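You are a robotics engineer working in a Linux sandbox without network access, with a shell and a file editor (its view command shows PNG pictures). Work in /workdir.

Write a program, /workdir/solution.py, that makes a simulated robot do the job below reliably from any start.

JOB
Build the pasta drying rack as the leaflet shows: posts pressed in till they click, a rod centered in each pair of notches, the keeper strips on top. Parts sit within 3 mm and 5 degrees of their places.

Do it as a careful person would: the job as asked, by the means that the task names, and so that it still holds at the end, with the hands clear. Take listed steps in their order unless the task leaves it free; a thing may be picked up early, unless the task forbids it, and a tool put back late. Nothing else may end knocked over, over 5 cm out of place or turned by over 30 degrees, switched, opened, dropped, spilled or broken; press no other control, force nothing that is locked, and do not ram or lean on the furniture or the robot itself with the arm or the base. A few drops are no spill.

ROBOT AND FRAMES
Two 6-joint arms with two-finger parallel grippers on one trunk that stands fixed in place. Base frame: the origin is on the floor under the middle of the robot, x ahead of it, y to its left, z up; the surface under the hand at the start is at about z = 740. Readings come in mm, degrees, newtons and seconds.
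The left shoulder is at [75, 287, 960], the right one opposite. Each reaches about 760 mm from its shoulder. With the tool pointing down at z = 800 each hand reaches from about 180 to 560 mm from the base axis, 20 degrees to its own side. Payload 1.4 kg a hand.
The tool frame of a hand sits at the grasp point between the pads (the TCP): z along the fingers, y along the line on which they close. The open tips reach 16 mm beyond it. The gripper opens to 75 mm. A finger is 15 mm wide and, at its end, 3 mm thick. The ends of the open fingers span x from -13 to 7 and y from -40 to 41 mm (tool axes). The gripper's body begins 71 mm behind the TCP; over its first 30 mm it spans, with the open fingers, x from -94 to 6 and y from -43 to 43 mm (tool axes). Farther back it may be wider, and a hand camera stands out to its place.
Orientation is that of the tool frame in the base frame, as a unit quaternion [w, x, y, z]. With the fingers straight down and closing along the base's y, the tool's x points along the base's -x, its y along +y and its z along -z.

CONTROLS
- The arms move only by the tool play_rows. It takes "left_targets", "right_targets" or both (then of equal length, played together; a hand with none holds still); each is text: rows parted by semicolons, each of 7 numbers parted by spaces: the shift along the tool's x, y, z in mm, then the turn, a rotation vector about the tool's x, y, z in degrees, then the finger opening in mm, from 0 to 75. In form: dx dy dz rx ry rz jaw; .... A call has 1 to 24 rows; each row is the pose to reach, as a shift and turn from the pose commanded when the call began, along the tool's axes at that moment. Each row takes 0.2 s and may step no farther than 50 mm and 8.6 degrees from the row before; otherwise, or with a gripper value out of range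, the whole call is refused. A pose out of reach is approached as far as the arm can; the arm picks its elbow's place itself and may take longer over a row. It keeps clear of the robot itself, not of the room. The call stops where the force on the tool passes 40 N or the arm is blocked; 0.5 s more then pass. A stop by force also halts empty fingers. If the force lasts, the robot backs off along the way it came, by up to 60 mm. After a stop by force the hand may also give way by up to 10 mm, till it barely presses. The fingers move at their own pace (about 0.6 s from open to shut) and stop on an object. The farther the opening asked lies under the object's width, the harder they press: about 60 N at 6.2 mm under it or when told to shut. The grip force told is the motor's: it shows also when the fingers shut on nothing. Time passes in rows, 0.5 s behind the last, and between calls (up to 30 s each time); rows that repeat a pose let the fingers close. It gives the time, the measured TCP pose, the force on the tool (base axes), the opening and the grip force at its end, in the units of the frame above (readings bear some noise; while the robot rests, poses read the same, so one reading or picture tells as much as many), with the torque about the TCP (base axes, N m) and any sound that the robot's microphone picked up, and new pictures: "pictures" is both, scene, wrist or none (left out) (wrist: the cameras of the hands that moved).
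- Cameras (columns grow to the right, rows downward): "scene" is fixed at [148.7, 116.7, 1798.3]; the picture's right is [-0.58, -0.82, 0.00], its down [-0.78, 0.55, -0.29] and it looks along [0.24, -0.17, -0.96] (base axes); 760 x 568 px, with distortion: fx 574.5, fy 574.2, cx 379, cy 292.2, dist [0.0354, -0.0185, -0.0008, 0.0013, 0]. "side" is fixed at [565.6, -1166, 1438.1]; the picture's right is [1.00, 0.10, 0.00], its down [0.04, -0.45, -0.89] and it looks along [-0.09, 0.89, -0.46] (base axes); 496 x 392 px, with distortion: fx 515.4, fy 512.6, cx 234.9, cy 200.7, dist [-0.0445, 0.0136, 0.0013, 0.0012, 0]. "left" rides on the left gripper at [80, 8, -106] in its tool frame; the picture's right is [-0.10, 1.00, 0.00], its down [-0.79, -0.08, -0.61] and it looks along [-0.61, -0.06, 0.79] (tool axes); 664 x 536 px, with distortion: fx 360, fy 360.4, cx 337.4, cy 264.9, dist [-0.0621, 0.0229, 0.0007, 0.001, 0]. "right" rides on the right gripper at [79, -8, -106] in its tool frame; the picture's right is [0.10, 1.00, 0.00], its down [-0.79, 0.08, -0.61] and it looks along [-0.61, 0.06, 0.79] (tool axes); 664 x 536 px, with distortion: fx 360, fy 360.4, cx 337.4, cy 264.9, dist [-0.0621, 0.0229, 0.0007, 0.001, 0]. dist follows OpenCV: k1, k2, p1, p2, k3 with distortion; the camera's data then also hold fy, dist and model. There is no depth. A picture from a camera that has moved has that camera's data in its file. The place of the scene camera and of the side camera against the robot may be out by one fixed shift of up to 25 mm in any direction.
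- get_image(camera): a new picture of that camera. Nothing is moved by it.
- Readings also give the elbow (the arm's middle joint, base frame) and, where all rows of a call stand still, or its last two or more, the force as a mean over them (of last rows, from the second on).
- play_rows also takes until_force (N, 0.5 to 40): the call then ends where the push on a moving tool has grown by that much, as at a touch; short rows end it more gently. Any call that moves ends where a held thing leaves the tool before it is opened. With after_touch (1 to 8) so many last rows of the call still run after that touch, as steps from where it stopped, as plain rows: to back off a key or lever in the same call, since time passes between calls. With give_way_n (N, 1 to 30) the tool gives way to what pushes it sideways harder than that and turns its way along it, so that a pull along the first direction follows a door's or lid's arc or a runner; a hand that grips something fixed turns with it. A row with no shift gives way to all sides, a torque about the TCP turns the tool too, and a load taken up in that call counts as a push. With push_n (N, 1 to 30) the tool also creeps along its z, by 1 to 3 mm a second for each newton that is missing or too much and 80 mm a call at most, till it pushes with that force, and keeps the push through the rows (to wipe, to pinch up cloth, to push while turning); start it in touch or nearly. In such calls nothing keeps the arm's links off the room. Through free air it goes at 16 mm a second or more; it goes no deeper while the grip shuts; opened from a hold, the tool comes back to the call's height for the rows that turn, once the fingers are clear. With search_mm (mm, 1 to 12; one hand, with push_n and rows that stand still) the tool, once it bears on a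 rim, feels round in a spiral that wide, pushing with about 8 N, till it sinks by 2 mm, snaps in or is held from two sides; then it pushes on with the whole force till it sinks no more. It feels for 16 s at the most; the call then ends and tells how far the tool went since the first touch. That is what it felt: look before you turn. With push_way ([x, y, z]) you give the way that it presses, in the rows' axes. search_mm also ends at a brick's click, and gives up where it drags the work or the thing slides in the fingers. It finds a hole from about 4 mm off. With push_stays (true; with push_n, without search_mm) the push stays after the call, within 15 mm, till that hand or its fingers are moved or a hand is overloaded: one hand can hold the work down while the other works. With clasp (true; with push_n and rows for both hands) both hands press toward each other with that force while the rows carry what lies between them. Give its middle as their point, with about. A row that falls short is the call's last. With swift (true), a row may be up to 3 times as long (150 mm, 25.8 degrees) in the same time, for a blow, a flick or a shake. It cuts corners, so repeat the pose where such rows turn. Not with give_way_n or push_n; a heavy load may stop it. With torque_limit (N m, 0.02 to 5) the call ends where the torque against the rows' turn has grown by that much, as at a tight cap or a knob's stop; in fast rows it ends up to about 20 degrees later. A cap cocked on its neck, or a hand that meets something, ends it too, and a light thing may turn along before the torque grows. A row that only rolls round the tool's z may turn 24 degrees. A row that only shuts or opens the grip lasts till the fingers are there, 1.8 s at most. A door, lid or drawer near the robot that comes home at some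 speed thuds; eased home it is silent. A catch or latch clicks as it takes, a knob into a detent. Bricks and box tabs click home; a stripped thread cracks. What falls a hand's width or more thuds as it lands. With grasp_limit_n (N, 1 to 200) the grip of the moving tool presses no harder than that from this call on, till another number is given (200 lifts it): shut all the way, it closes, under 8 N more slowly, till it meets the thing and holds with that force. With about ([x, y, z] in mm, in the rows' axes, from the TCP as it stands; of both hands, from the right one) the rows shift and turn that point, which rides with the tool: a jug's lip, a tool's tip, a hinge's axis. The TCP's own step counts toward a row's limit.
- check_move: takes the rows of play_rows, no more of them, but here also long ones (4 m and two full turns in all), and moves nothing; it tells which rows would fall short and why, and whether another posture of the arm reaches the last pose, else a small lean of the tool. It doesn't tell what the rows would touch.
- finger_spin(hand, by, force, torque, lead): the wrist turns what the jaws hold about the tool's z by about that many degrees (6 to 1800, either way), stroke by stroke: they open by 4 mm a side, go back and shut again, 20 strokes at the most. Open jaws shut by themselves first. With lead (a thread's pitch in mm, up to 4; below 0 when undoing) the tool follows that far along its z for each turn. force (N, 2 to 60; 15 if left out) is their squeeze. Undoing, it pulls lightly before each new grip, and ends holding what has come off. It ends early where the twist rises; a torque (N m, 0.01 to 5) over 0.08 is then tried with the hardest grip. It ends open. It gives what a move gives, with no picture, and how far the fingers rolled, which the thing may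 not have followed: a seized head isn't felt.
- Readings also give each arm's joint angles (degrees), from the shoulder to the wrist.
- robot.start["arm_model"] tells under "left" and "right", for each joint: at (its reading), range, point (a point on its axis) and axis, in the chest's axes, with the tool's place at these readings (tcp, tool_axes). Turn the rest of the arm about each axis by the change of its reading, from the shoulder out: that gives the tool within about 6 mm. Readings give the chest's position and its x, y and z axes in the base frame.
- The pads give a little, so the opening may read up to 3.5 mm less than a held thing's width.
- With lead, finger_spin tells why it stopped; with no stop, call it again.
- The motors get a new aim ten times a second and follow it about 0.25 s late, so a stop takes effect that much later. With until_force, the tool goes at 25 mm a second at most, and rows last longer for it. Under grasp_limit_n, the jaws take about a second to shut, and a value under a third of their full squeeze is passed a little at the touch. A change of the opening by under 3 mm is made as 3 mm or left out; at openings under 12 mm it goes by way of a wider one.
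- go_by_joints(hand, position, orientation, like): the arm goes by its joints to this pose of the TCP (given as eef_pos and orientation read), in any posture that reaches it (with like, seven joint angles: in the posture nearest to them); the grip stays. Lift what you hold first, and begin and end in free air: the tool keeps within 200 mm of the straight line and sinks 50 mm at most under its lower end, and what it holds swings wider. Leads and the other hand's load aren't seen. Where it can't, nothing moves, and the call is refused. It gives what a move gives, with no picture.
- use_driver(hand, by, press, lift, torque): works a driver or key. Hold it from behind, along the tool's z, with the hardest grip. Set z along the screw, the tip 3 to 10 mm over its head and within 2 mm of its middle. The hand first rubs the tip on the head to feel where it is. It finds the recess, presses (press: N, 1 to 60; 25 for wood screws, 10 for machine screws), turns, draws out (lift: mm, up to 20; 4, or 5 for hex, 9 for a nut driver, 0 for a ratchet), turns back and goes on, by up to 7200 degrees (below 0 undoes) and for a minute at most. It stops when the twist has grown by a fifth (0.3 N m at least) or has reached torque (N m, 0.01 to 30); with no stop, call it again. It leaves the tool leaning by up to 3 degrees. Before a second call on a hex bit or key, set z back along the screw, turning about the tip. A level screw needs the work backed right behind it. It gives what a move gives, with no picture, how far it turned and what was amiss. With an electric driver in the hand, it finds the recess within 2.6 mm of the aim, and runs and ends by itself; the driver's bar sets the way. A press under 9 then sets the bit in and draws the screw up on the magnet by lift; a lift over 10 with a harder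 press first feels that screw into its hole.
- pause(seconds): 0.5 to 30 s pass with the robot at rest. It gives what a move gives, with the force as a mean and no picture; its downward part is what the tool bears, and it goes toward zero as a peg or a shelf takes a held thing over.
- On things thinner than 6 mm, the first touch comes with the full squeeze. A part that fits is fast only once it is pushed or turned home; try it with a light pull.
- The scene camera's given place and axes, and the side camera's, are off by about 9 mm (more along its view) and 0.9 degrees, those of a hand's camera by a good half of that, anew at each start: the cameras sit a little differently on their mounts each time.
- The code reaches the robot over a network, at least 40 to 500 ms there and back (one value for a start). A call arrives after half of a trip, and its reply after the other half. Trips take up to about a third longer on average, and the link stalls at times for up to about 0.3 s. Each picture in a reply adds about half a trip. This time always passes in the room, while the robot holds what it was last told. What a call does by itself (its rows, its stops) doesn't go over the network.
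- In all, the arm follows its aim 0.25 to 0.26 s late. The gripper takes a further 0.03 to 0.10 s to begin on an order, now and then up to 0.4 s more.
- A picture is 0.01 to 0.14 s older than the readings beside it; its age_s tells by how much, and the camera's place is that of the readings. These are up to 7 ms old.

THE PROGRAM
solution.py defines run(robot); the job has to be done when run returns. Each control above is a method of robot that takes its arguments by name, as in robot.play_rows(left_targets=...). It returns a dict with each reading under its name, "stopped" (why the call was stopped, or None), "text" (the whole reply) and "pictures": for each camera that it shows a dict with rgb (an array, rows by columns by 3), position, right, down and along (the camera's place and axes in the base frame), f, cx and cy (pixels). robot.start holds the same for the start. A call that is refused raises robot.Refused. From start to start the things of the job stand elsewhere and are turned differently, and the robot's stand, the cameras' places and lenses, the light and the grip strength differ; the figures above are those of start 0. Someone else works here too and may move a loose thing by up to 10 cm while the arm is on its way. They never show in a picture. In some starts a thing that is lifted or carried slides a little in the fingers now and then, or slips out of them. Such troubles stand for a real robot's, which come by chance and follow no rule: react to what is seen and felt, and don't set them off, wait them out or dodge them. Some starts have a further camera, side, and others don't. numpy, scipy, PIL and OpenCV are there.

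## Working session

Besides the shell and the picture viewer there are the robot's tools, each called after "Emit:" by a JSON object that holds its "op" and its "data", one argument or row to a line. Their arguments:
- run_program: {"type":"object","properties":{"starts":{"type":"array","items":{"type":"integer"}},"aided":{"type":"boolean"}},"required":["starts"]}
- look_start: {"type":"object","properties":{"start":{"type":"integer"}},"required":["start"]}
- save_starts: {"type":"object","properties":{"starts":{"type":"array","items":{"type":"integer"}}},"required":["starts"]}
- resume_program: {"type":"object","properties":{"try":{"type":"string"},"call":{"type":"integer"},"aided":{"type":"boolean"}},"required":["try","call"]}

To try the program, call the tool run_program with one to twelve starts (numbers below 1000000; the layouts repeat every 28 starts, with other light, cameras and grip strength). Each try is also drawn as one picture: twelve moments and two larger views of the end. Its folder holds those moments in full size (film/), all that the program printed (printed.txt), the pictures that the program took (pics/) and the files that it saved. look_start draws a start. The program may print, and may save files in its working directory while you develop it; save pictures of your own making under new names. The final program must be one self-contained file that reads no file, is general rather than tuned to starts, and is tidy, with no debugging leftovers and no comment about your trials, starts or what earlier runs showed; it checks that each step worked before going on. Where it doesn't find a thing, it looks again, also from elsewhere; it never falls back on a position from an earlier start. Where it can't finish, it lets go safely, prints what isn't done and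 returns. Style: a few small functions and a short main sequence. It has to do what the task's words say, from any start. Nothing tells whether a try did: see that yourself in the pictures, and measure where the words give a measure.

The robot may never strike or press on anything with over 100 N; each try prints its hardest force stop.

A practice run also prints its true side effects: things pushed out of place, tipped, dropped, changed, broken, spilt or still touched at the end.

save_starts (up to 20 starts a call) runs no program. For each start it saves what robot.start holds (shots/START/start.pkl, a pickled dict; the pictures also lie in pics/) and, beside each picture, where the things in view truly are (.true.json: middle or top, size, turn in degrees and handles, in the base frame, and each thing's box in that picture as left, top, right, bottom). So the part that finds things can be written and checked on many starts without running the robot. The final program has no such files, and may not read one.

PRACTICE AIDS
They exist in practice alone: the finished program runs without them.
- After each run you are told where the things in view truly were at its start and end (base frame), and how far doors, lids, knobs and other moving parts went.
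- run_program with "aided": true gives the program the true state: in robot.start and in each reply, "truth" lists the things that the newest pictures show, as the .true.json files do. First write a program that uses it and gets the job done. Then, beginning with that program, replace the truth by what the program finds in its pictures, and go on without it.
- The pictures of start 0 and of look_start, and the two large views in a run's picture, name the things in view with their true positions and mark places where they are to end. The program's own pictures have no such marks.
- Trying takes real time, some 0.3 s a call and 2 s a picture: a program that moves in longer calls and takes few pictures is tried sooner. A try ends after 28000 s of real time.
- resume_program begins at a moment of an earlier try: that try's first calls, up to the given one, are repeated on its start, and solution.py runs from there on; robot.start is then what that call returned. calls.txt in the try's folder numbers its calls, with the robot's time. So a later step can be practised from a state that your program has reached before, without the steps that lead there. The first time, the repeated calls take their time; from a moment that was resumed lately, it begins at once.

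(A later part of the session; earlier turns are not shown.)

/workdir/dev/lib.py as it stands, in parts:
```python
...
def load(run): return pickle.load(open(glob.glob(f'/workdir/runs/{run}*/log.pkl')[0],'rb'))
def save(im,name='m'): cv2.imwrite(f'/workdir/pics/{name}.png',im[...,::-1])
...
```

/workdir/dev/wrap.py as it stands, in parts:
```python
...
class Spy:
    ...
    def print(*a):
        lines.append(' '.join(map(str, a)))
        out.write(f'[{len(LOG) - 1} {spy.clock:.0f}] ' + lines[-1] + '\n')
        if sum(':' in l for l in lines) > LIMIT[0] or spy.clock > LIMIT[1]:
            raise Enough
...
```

```bash
cd /workdir && cmp solution.py final_029.py && cmp solution.py runs/029_start183/solution.py && echo "solution.py is the file that was run"
ls runs/029_start174; cat runs/029_start174/printed.txt | cut -c1-200; head -3 runs/029_start174/calls.txt | cut -c1-250; for s in $(seq 172 183); do echo -n "$s click:$(grep -ci click runs/029_start$s/calls.txt) thud:$(grep -ci thud runs/029_start$s/calls.txt) left-tool:$(grep -ci 'left the tool' runs/029_start$s/calls.txt); "; done; echo
cat > /tmp/meas.py <<'E'
import numpy as np
# base; rails; strips; rods; visible posts  (x y z turn), from the true end states of run 029
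D={
172:("354 79 753 -92","416 77 968 -92;292 81 968 -92","417 77 985 88;292 81 985 88","351 -18 972 178;351 -49 972 178;352 15 972 178;353 47 972 178;355 78 973 178;355 110 972 178;356 143 972 178;358 175 973 178;359 206 973 178","411 -83 875 0;287 -79 875 0"),
173:("345 8 753 -90","282 8 968 -90;406 8 968 -90","283 8 985 90;407 8 985 -90","345 136 972 180;345 72 972 180;346 -56 972 180;346 -120 972 180;345 -88 972 180;345 -24 972 180;344 8 972 180;344 41 972 180;343 105 972 180","408 -152 875 0;282 167 875 0"),
174:("347 92 753 -88","408 93 968 -88;284 89 968 -88","285 90 985 92;408 95 985 92","346 91 972 -178;350 -4 972 -178;351 -36 972 -178;350 28 972 -178;347 59 972 -178;345 123 972 -178;344 156 972 -178;343 188 972 -178;341 219 972 -178","414 -66 875 0;290 -70 875 0"),
175:("345 119 753 92","406 121 968 -88;282 117 968 -88","283 117 985 92;406 120 985 92","345 151 973 -178;346 87 972 -178;348 -9 972 -178;348 23 972 -178;348 55 973 -178;345 119 973 -178;343 183 972 -178;343 215 972 -179;342 247 972 -178","411 -40 875 0;288 -43 875 0"),
176:("347 60 753 91","408 60 968 -89;284 58 968 -89","409 60 985 91;285 58 985 91","345 187 972 -180;345 155 972 -179;346 27 972 -179;350 -69 972 -179;349 -36 972 -179;347 -5 972 -179;346 59 972 -179;346 91 973 -179;346 123 972 -179","410 -100 875 0;286 -101 875 0"),
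177:("357 115 753 -88","295 113 968 -88;419 117 968 -88","295 112 985 92;419 117 985 -88","351 242 972 -178;356 146 972 -178;359 51 972 -178;361 -13 972 -178;361 19 972 -178;358 82 972 -178;358 114 973 -178;355 178 972 -178;353 210 972 -178","425 -43 875 0;301 -47 875 0"),
178:("349 188 753 -90","287 187 968 -90;410 187 968 -90","411 187 985 -90;287 188 985 90","347 315 973 180;348 283 972 180;348 219 973 180;349 59 972 180;348 91 972 180;349 124 972 180;347 155 972 180;349 187 973 180;348 252 972 180","286 348 875 0;410 348 875 0"),
179:("358 124 753 -92","295 126 968 -92;419 122 968 -92","295 125 985 88;420 122 985 -92","355 -5 972 178;355 27 973 178;355 60 972 178;356 91 972 178;357 123 972 178;357 155 973 178;358 187 972 178;359 220 972 178;360 252 972 179","300 285 875 0;416 -38 875 0"),
180:("350 -35 753 -87","288 -38 968 -87;413 -31 968 -87","412 -31 985 93;289 -38 985 93","349 -2 972 3;354 -99 972 3;357 -162 972 3;355 -131 973 3;351 -67 972 3;349 -35 973 3;347 29 973 3;346 61 973 3;342 93 972 3","298 -198 875 0;280 122 875 0"),
181:("354 164 753 -88","416 166 968 -88;292 162 968 92","416 166 985 -88;292 163 985 92","351 292 973 -178;353 228 972 -178;355 132 972 -178;357 36 972 -178;357 68 972 -178;356 100 973 -178;354 164 973 -178;351 260 972 -178;353 196 973 -178","287 322 875 0;411 326 875 0"),
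182:("353 166 753 -88","291 164 968 -88;415 168 968 -88","415 168 985 -88;292 164 985 -88","350 230 972 -178;357 70 972 -178;357 38 972 -178;352 198 972 -178;354 134 972 -178;356 102 973 -178;354 166 972 -178;350 263 972 -178;350 294 973 -178","286 324 875 0;297 4 875 0"),
183:("362 35 753 -92","300 37 968 -92;424 32 968 -92","424 33 985 88;299 37 985 88","366 163 972 178;364 131 972 178;357 -61 972 177;357 -93 972 178;359 -29 972 178;361 3 972 178;361 35 972 177;362 66 972 178;364 98 972 178","418 -128 875 0;294 -123 875 0")}
S=dict(rail=[(0,y,968) for y in(-62,62)],strip=[(0,y,985) for y in(-62,62)],rod=[(32*k,0,972.4) for k in range(-4,5)],post=[(x,y,875) for x in(-160,160) for y in(-62,62)])
for s,d in D.items():
    A=[np.array([r.split() for r in t.split(';')],float) for t in d];b=A[0][0];a=np.radians(b[3]);R=np.array([[np.cos(a),np.sin(a)],[-np.sin(a),np.cos(a)]]);o=[]
    for k,P in zip(S,A[1:]):
        L=np.c_[(P[:,:2]-b[:2])@R.T,P[:,2]];e=np.linalg.norm(L[:,None]-np.array(S[k]),axis=2)
        t=np.abs((P[:,3]-b[3]-90*(k=='rod')+90)%180-90).max()*(k!='post')
        o.append(f'{k} {len(set(e.argmin(1)))} seats {e.min(1).max():.1f} mm {t:.0f} deg')
    print(s,' | '.join(o))
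E
python /tmp/meas.py
python - <<'E'
from PIL import Image
W=Image.new('RGB',(4*400,3*300))
for i,s in enumerate(range(172,184)):
    im=Image.open(f'/workdir/runs/029_start{s}/film.png').convert('RGB')
    W.paste(im.crop((985,400,1255,600)).resize((400,300),Image.LANCZOS),(i%4*400,i//4*300))
W.save('/workdir/pics/ends029.png')
E
```

```text
solution.py is the file that was run
calls.txt
film
film.png
pics
printed.txt
solution.py
bring_base_near: a move ended early: stopped in row 7 (right hand): the held thing left the tool; the commanded pose is now the measured one
fill: a move ended early: stopped in row 7 (right hand): the held thing left the tool; the commanded pose is now the measured one
The rack is built.
1 0.9 s go_by_joints
2 1.8 s go_by_joints
3 3.0 s play_rows
172 click:0 thud:0 left-tool:0; 173 click:0 thud:0 left-tool:0; 174 click:0 thud:0 left-tool:0; 175 click:0 thud:0 left-tool:0; 176 click:0 thud:0 left-tool:0; 177 click:0 thud:0 left-tool:0; 178 click:0 thud:0 left-tool:0; 179 click:0 thud:0 left-tool:0; 180 click:0 thud:0 left-tool:0; 181 click:0 thud:0 left-tool:0; 182 click:0 thud:0 left-tool:0; 183 click:0 thud:0 left-tool:0; 
172 rail 2 seats 0.2 mm 0 deg | strip 2 seats 1.1 mm 0 deg | rod 9 seats 1.5 mm 0 deg | post 2 seats 0.6 mm 0 deg
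173 rail 2 seats 1.0 mm 0 deg | strip 2 seats 0.0 mm 0 deg | rod 9 seats 2.3 mm 0 deg | post 2 seats 1.4 mm 0 deg
174 rail 2 seats 1.5 mm 0 deg | strip 2 seats 1.3 mm 0 deg | rod 9 seats 1.8 mm 0 deg | post 2 seats 0.6 mm 0 deg
175 rail 2 seats 1.1 mm 0 deg | strip 2 seats 1.5 mm 0 deg | rod 9 seats 1.5 mm 1 deg | post 2 seats 2.0 mm 0 deg
176 rail 2 seats 1.5 mm 0 deg | strip 2 seats 1.1 mm 0 deg | rod 9 seats 1.9 mm 1 deg | post 2 seats 2.1 mm 0 deg
177 rail 2 seats 0.2 mm 0 deg | strip 2 seats 0.8 mm 0 deg | rod 9 seats 1.8 mm 0 deg | post 2 seats 0.5 mm 0 deg
178 rail 2 seats 1.4 mm 0 deg | strip 2 seats 1.0 mm 0 deg | rod 9 seats 2.3 mm 0 deg | post 2 seats 1.0 mm 0 deg
179 rail 2 seats 1.1 mm 0 deg | strip 2 seats 1.6 mm 0 deg | rod 9 seats 2.5 mm 1 deg | post 2 seats 1.9 mm 0 deg
180 rail 2 seats 1.3 mm 0 deg | strip 2 seats 0.9 mm 0 deg | rod 9 seats 1.4 mm 0 deg | post 2 seats 1.5 mm 0 deg
181 rail 2 seats 0.2 mm 0 deg | strip 2 seats 1.2 mm 0 deg | rod 9 seats 1.6 mm 0 deg | post 2 seats 0.6 mm 0 deg
182 rail 2 seats 0.2 mm 0 deg | strip 2 seats 1.0 mm 0 deg | rod 9 seats 1.6 mm 0 deg | post 2 seats 0.6 mm 0 deg
183 rail 2 seats 0.8 mm 0 deg | strip 2 seats 1.1 mm 0 deg | rod 9 seats 1.7 mm 1 deg | post 2 seats 1.0 mm 0 deg
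```

View /workdir/runs/029_start174/film.png

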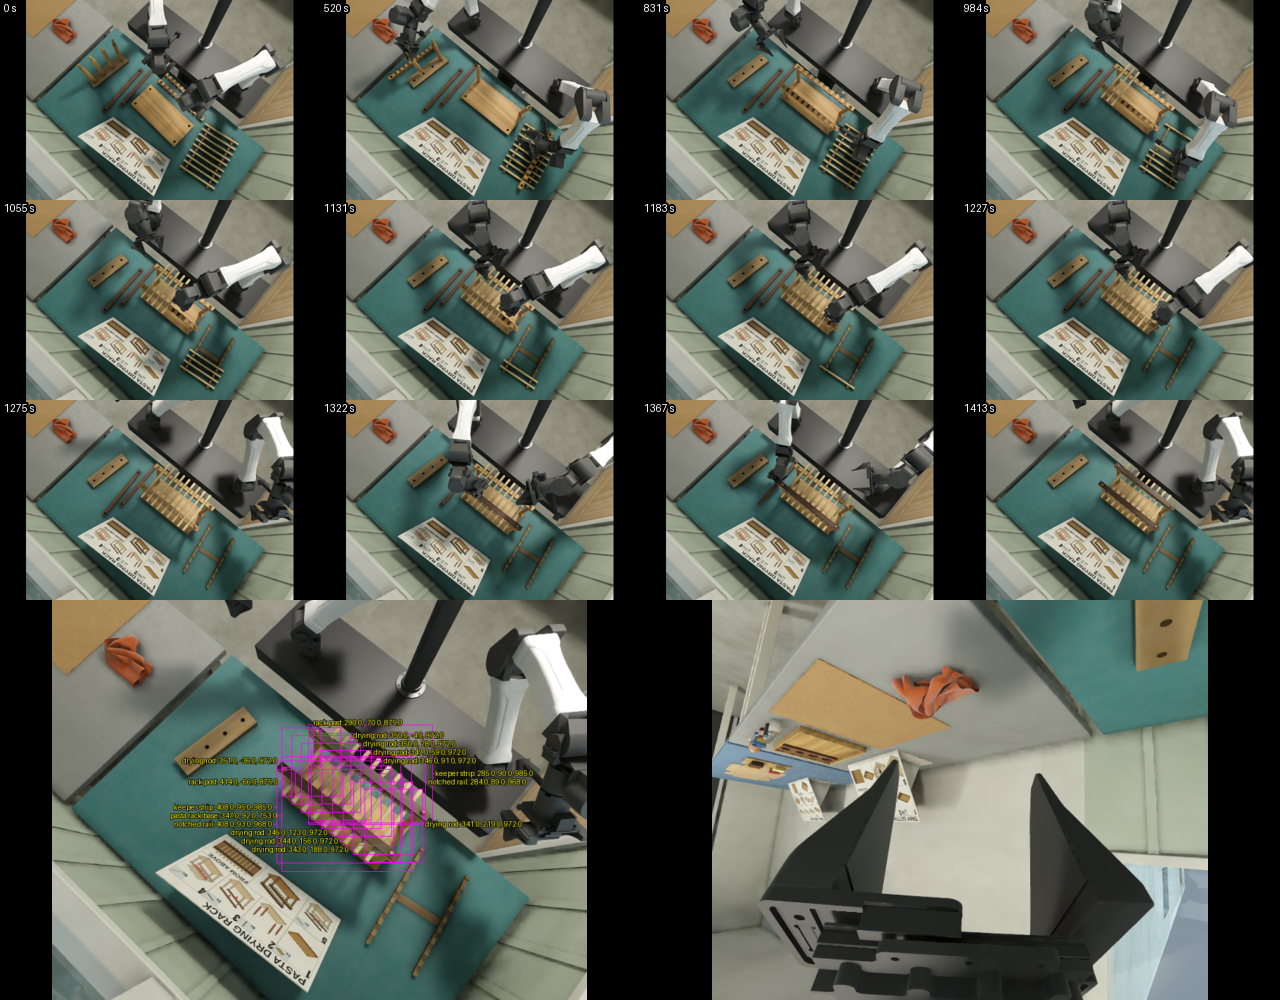

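View /workdir/pics/ends029.png

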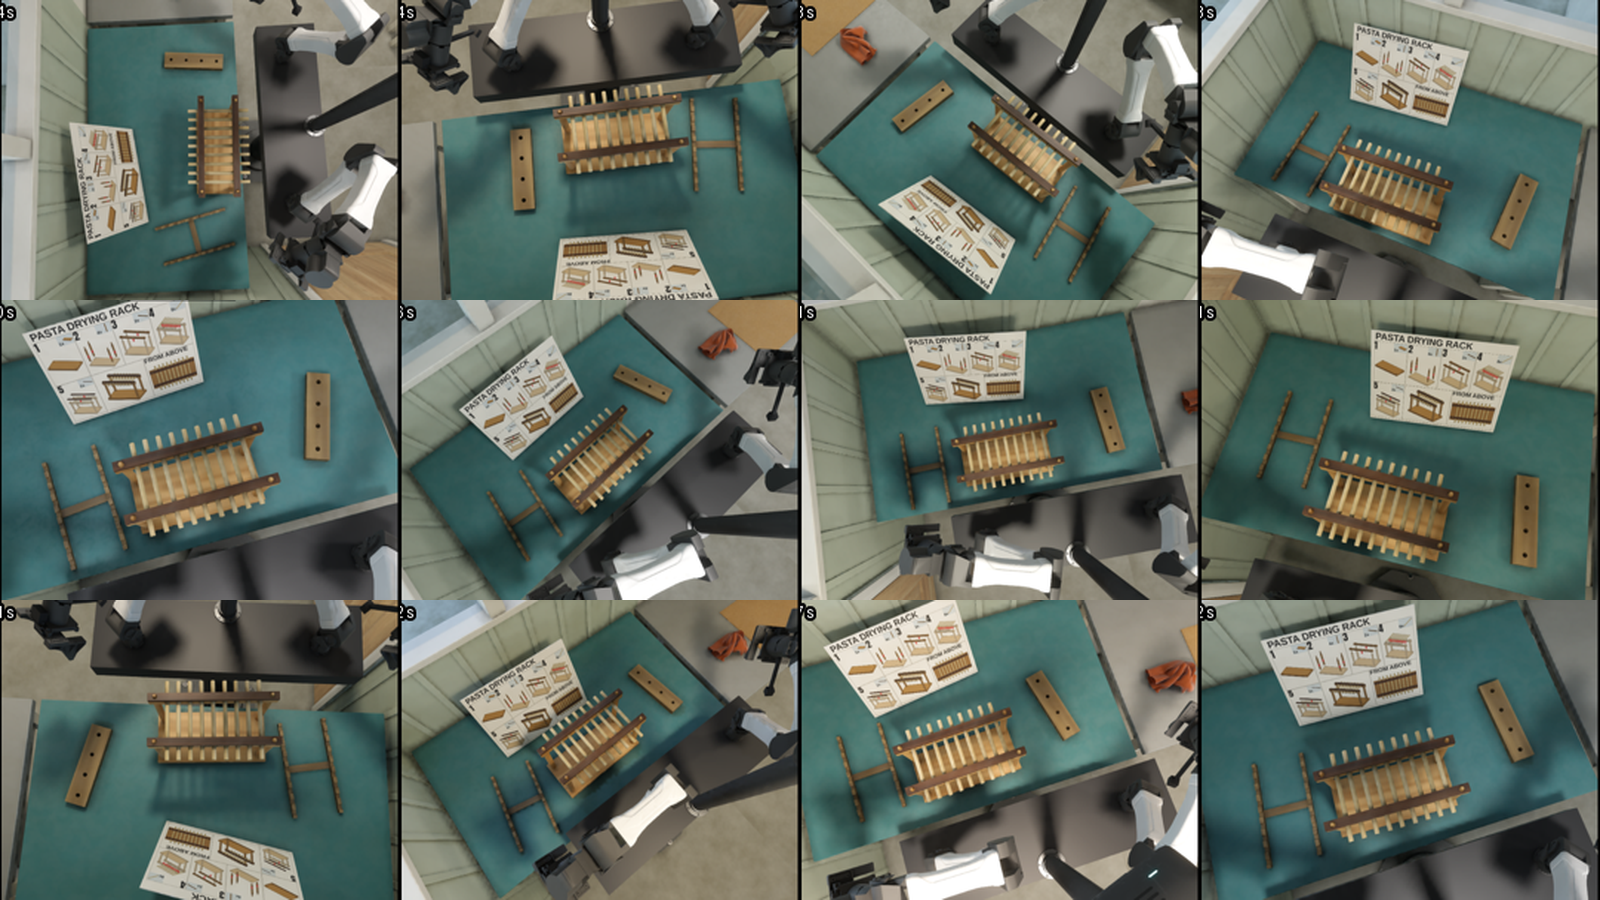

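```bash
cd /workdir && grep -n 'click' solution.py | cut -c1-170; awk '{print $4,$5,$6,$7,$8,$9}' runs/029_start174/calls.txt | sort | uniq -c | sort -rn | head -8; python - <<'E'
import pickle,glob
for d in sorted(glob.glob('/workdir/runs/028_start*')):
    L=pickle.load(open(d+'/log.pkl','rb'))
    t=[r.get('text','') for n,kw,r in L[1:] if isinstance(r,dict)]
    print(d[-3:],'clicks',sum('click' in x for x in t),'thuds',sum('thud' in x for x in t),'slips',sum('left the tool' in x for x in t),end=' | ')
E
```

```text
375:        self.clicked = False
960:        self.robot, self.estimate, self.clicks = robot, Estimate(), 0
1057:        self.clicks += reply['text'].count('snap')
1516:    proud = 5 if part.kind == 'post' and not part.clicked else 2.2
1653:    """Take the post from above and press it in, harder and harder, till it clicks."""
1654:    if post.clicked:
1663:    clicks, posture = world.clicks, arm.joints
1667:            if world.clicks > clicks:
1671:        post.clicked = world.clicks > sum(other.clicked for other in world.of_kind('post'))
1672:        post.put(post.pose() @ shifted(offset(post.local, post.seat)[0] * post.clicked, 0, 0), (.5, .2, .2, 0, .5, .5), world.base)
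1676:    if not post.clicked:
1677:        raise Trouble('a post does not click')
1947:    undone += ['posts to press in'] * (not all(post.clicked for post in world.of_kind('post')))
    470 play_rows     
    302 get_image     
      6 go_by_joints     
160 clicks 0 thuds 0 slips 1 | 161 clicks 0 thuds 0 slips 0 | 162 clicks 0 thuds 0 slips 0 | 163 clicks 0 thuds 0 slips 1 | 164 clicks 0 thuds 0 slips 2 | 165 clicks 0 thuds 0 slips 1 | 166 clicks 0 thuds 0 slips 0 | 167 clicks 0 thuds 0 slips 0 | 168 clicks 0 thuds 0 slips 0 | 169 clicks 0 thuds 0 slips 0 | 170 clicks 0 thuds 0 slips 0 | 171 clicks 0 thuds 0 slips 0 | 
```

```bash
cd /workdir && cmp solution.py runs/029_start183/solution.py && echo "solution.py unchanged since the last run" && python - <<'E'
import pickle,glob,re
for d in sorted(glob.glob('/workdir/runs/028_start*')):
    L=pickle.load(open(d+'/log.pkl','rb'))
    t=[r.get('text','') for n,kw,r in L[1:] if isinstance(r,dict)]
    print(d[-3:],'snaps',sum(x.count('snap') for x in t),end=' | ')
print();print([l for x in t for l in x.split('\n') if 'snap' in l][0][-200:])
E
```

```text
solution.py unchanged since the last run
160 snaps 4 | 161 snaps 4 | 162 snaps 4 | 163 snaps 4 | 164 snaps 4 | 165 snaps 4 | 166 snaps 4 | 167 snaps 4 | 168 snaps 4 | 169 snaps 4 | 170 snaps 4 | 171 snaps 4 | 
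heard: snap
```

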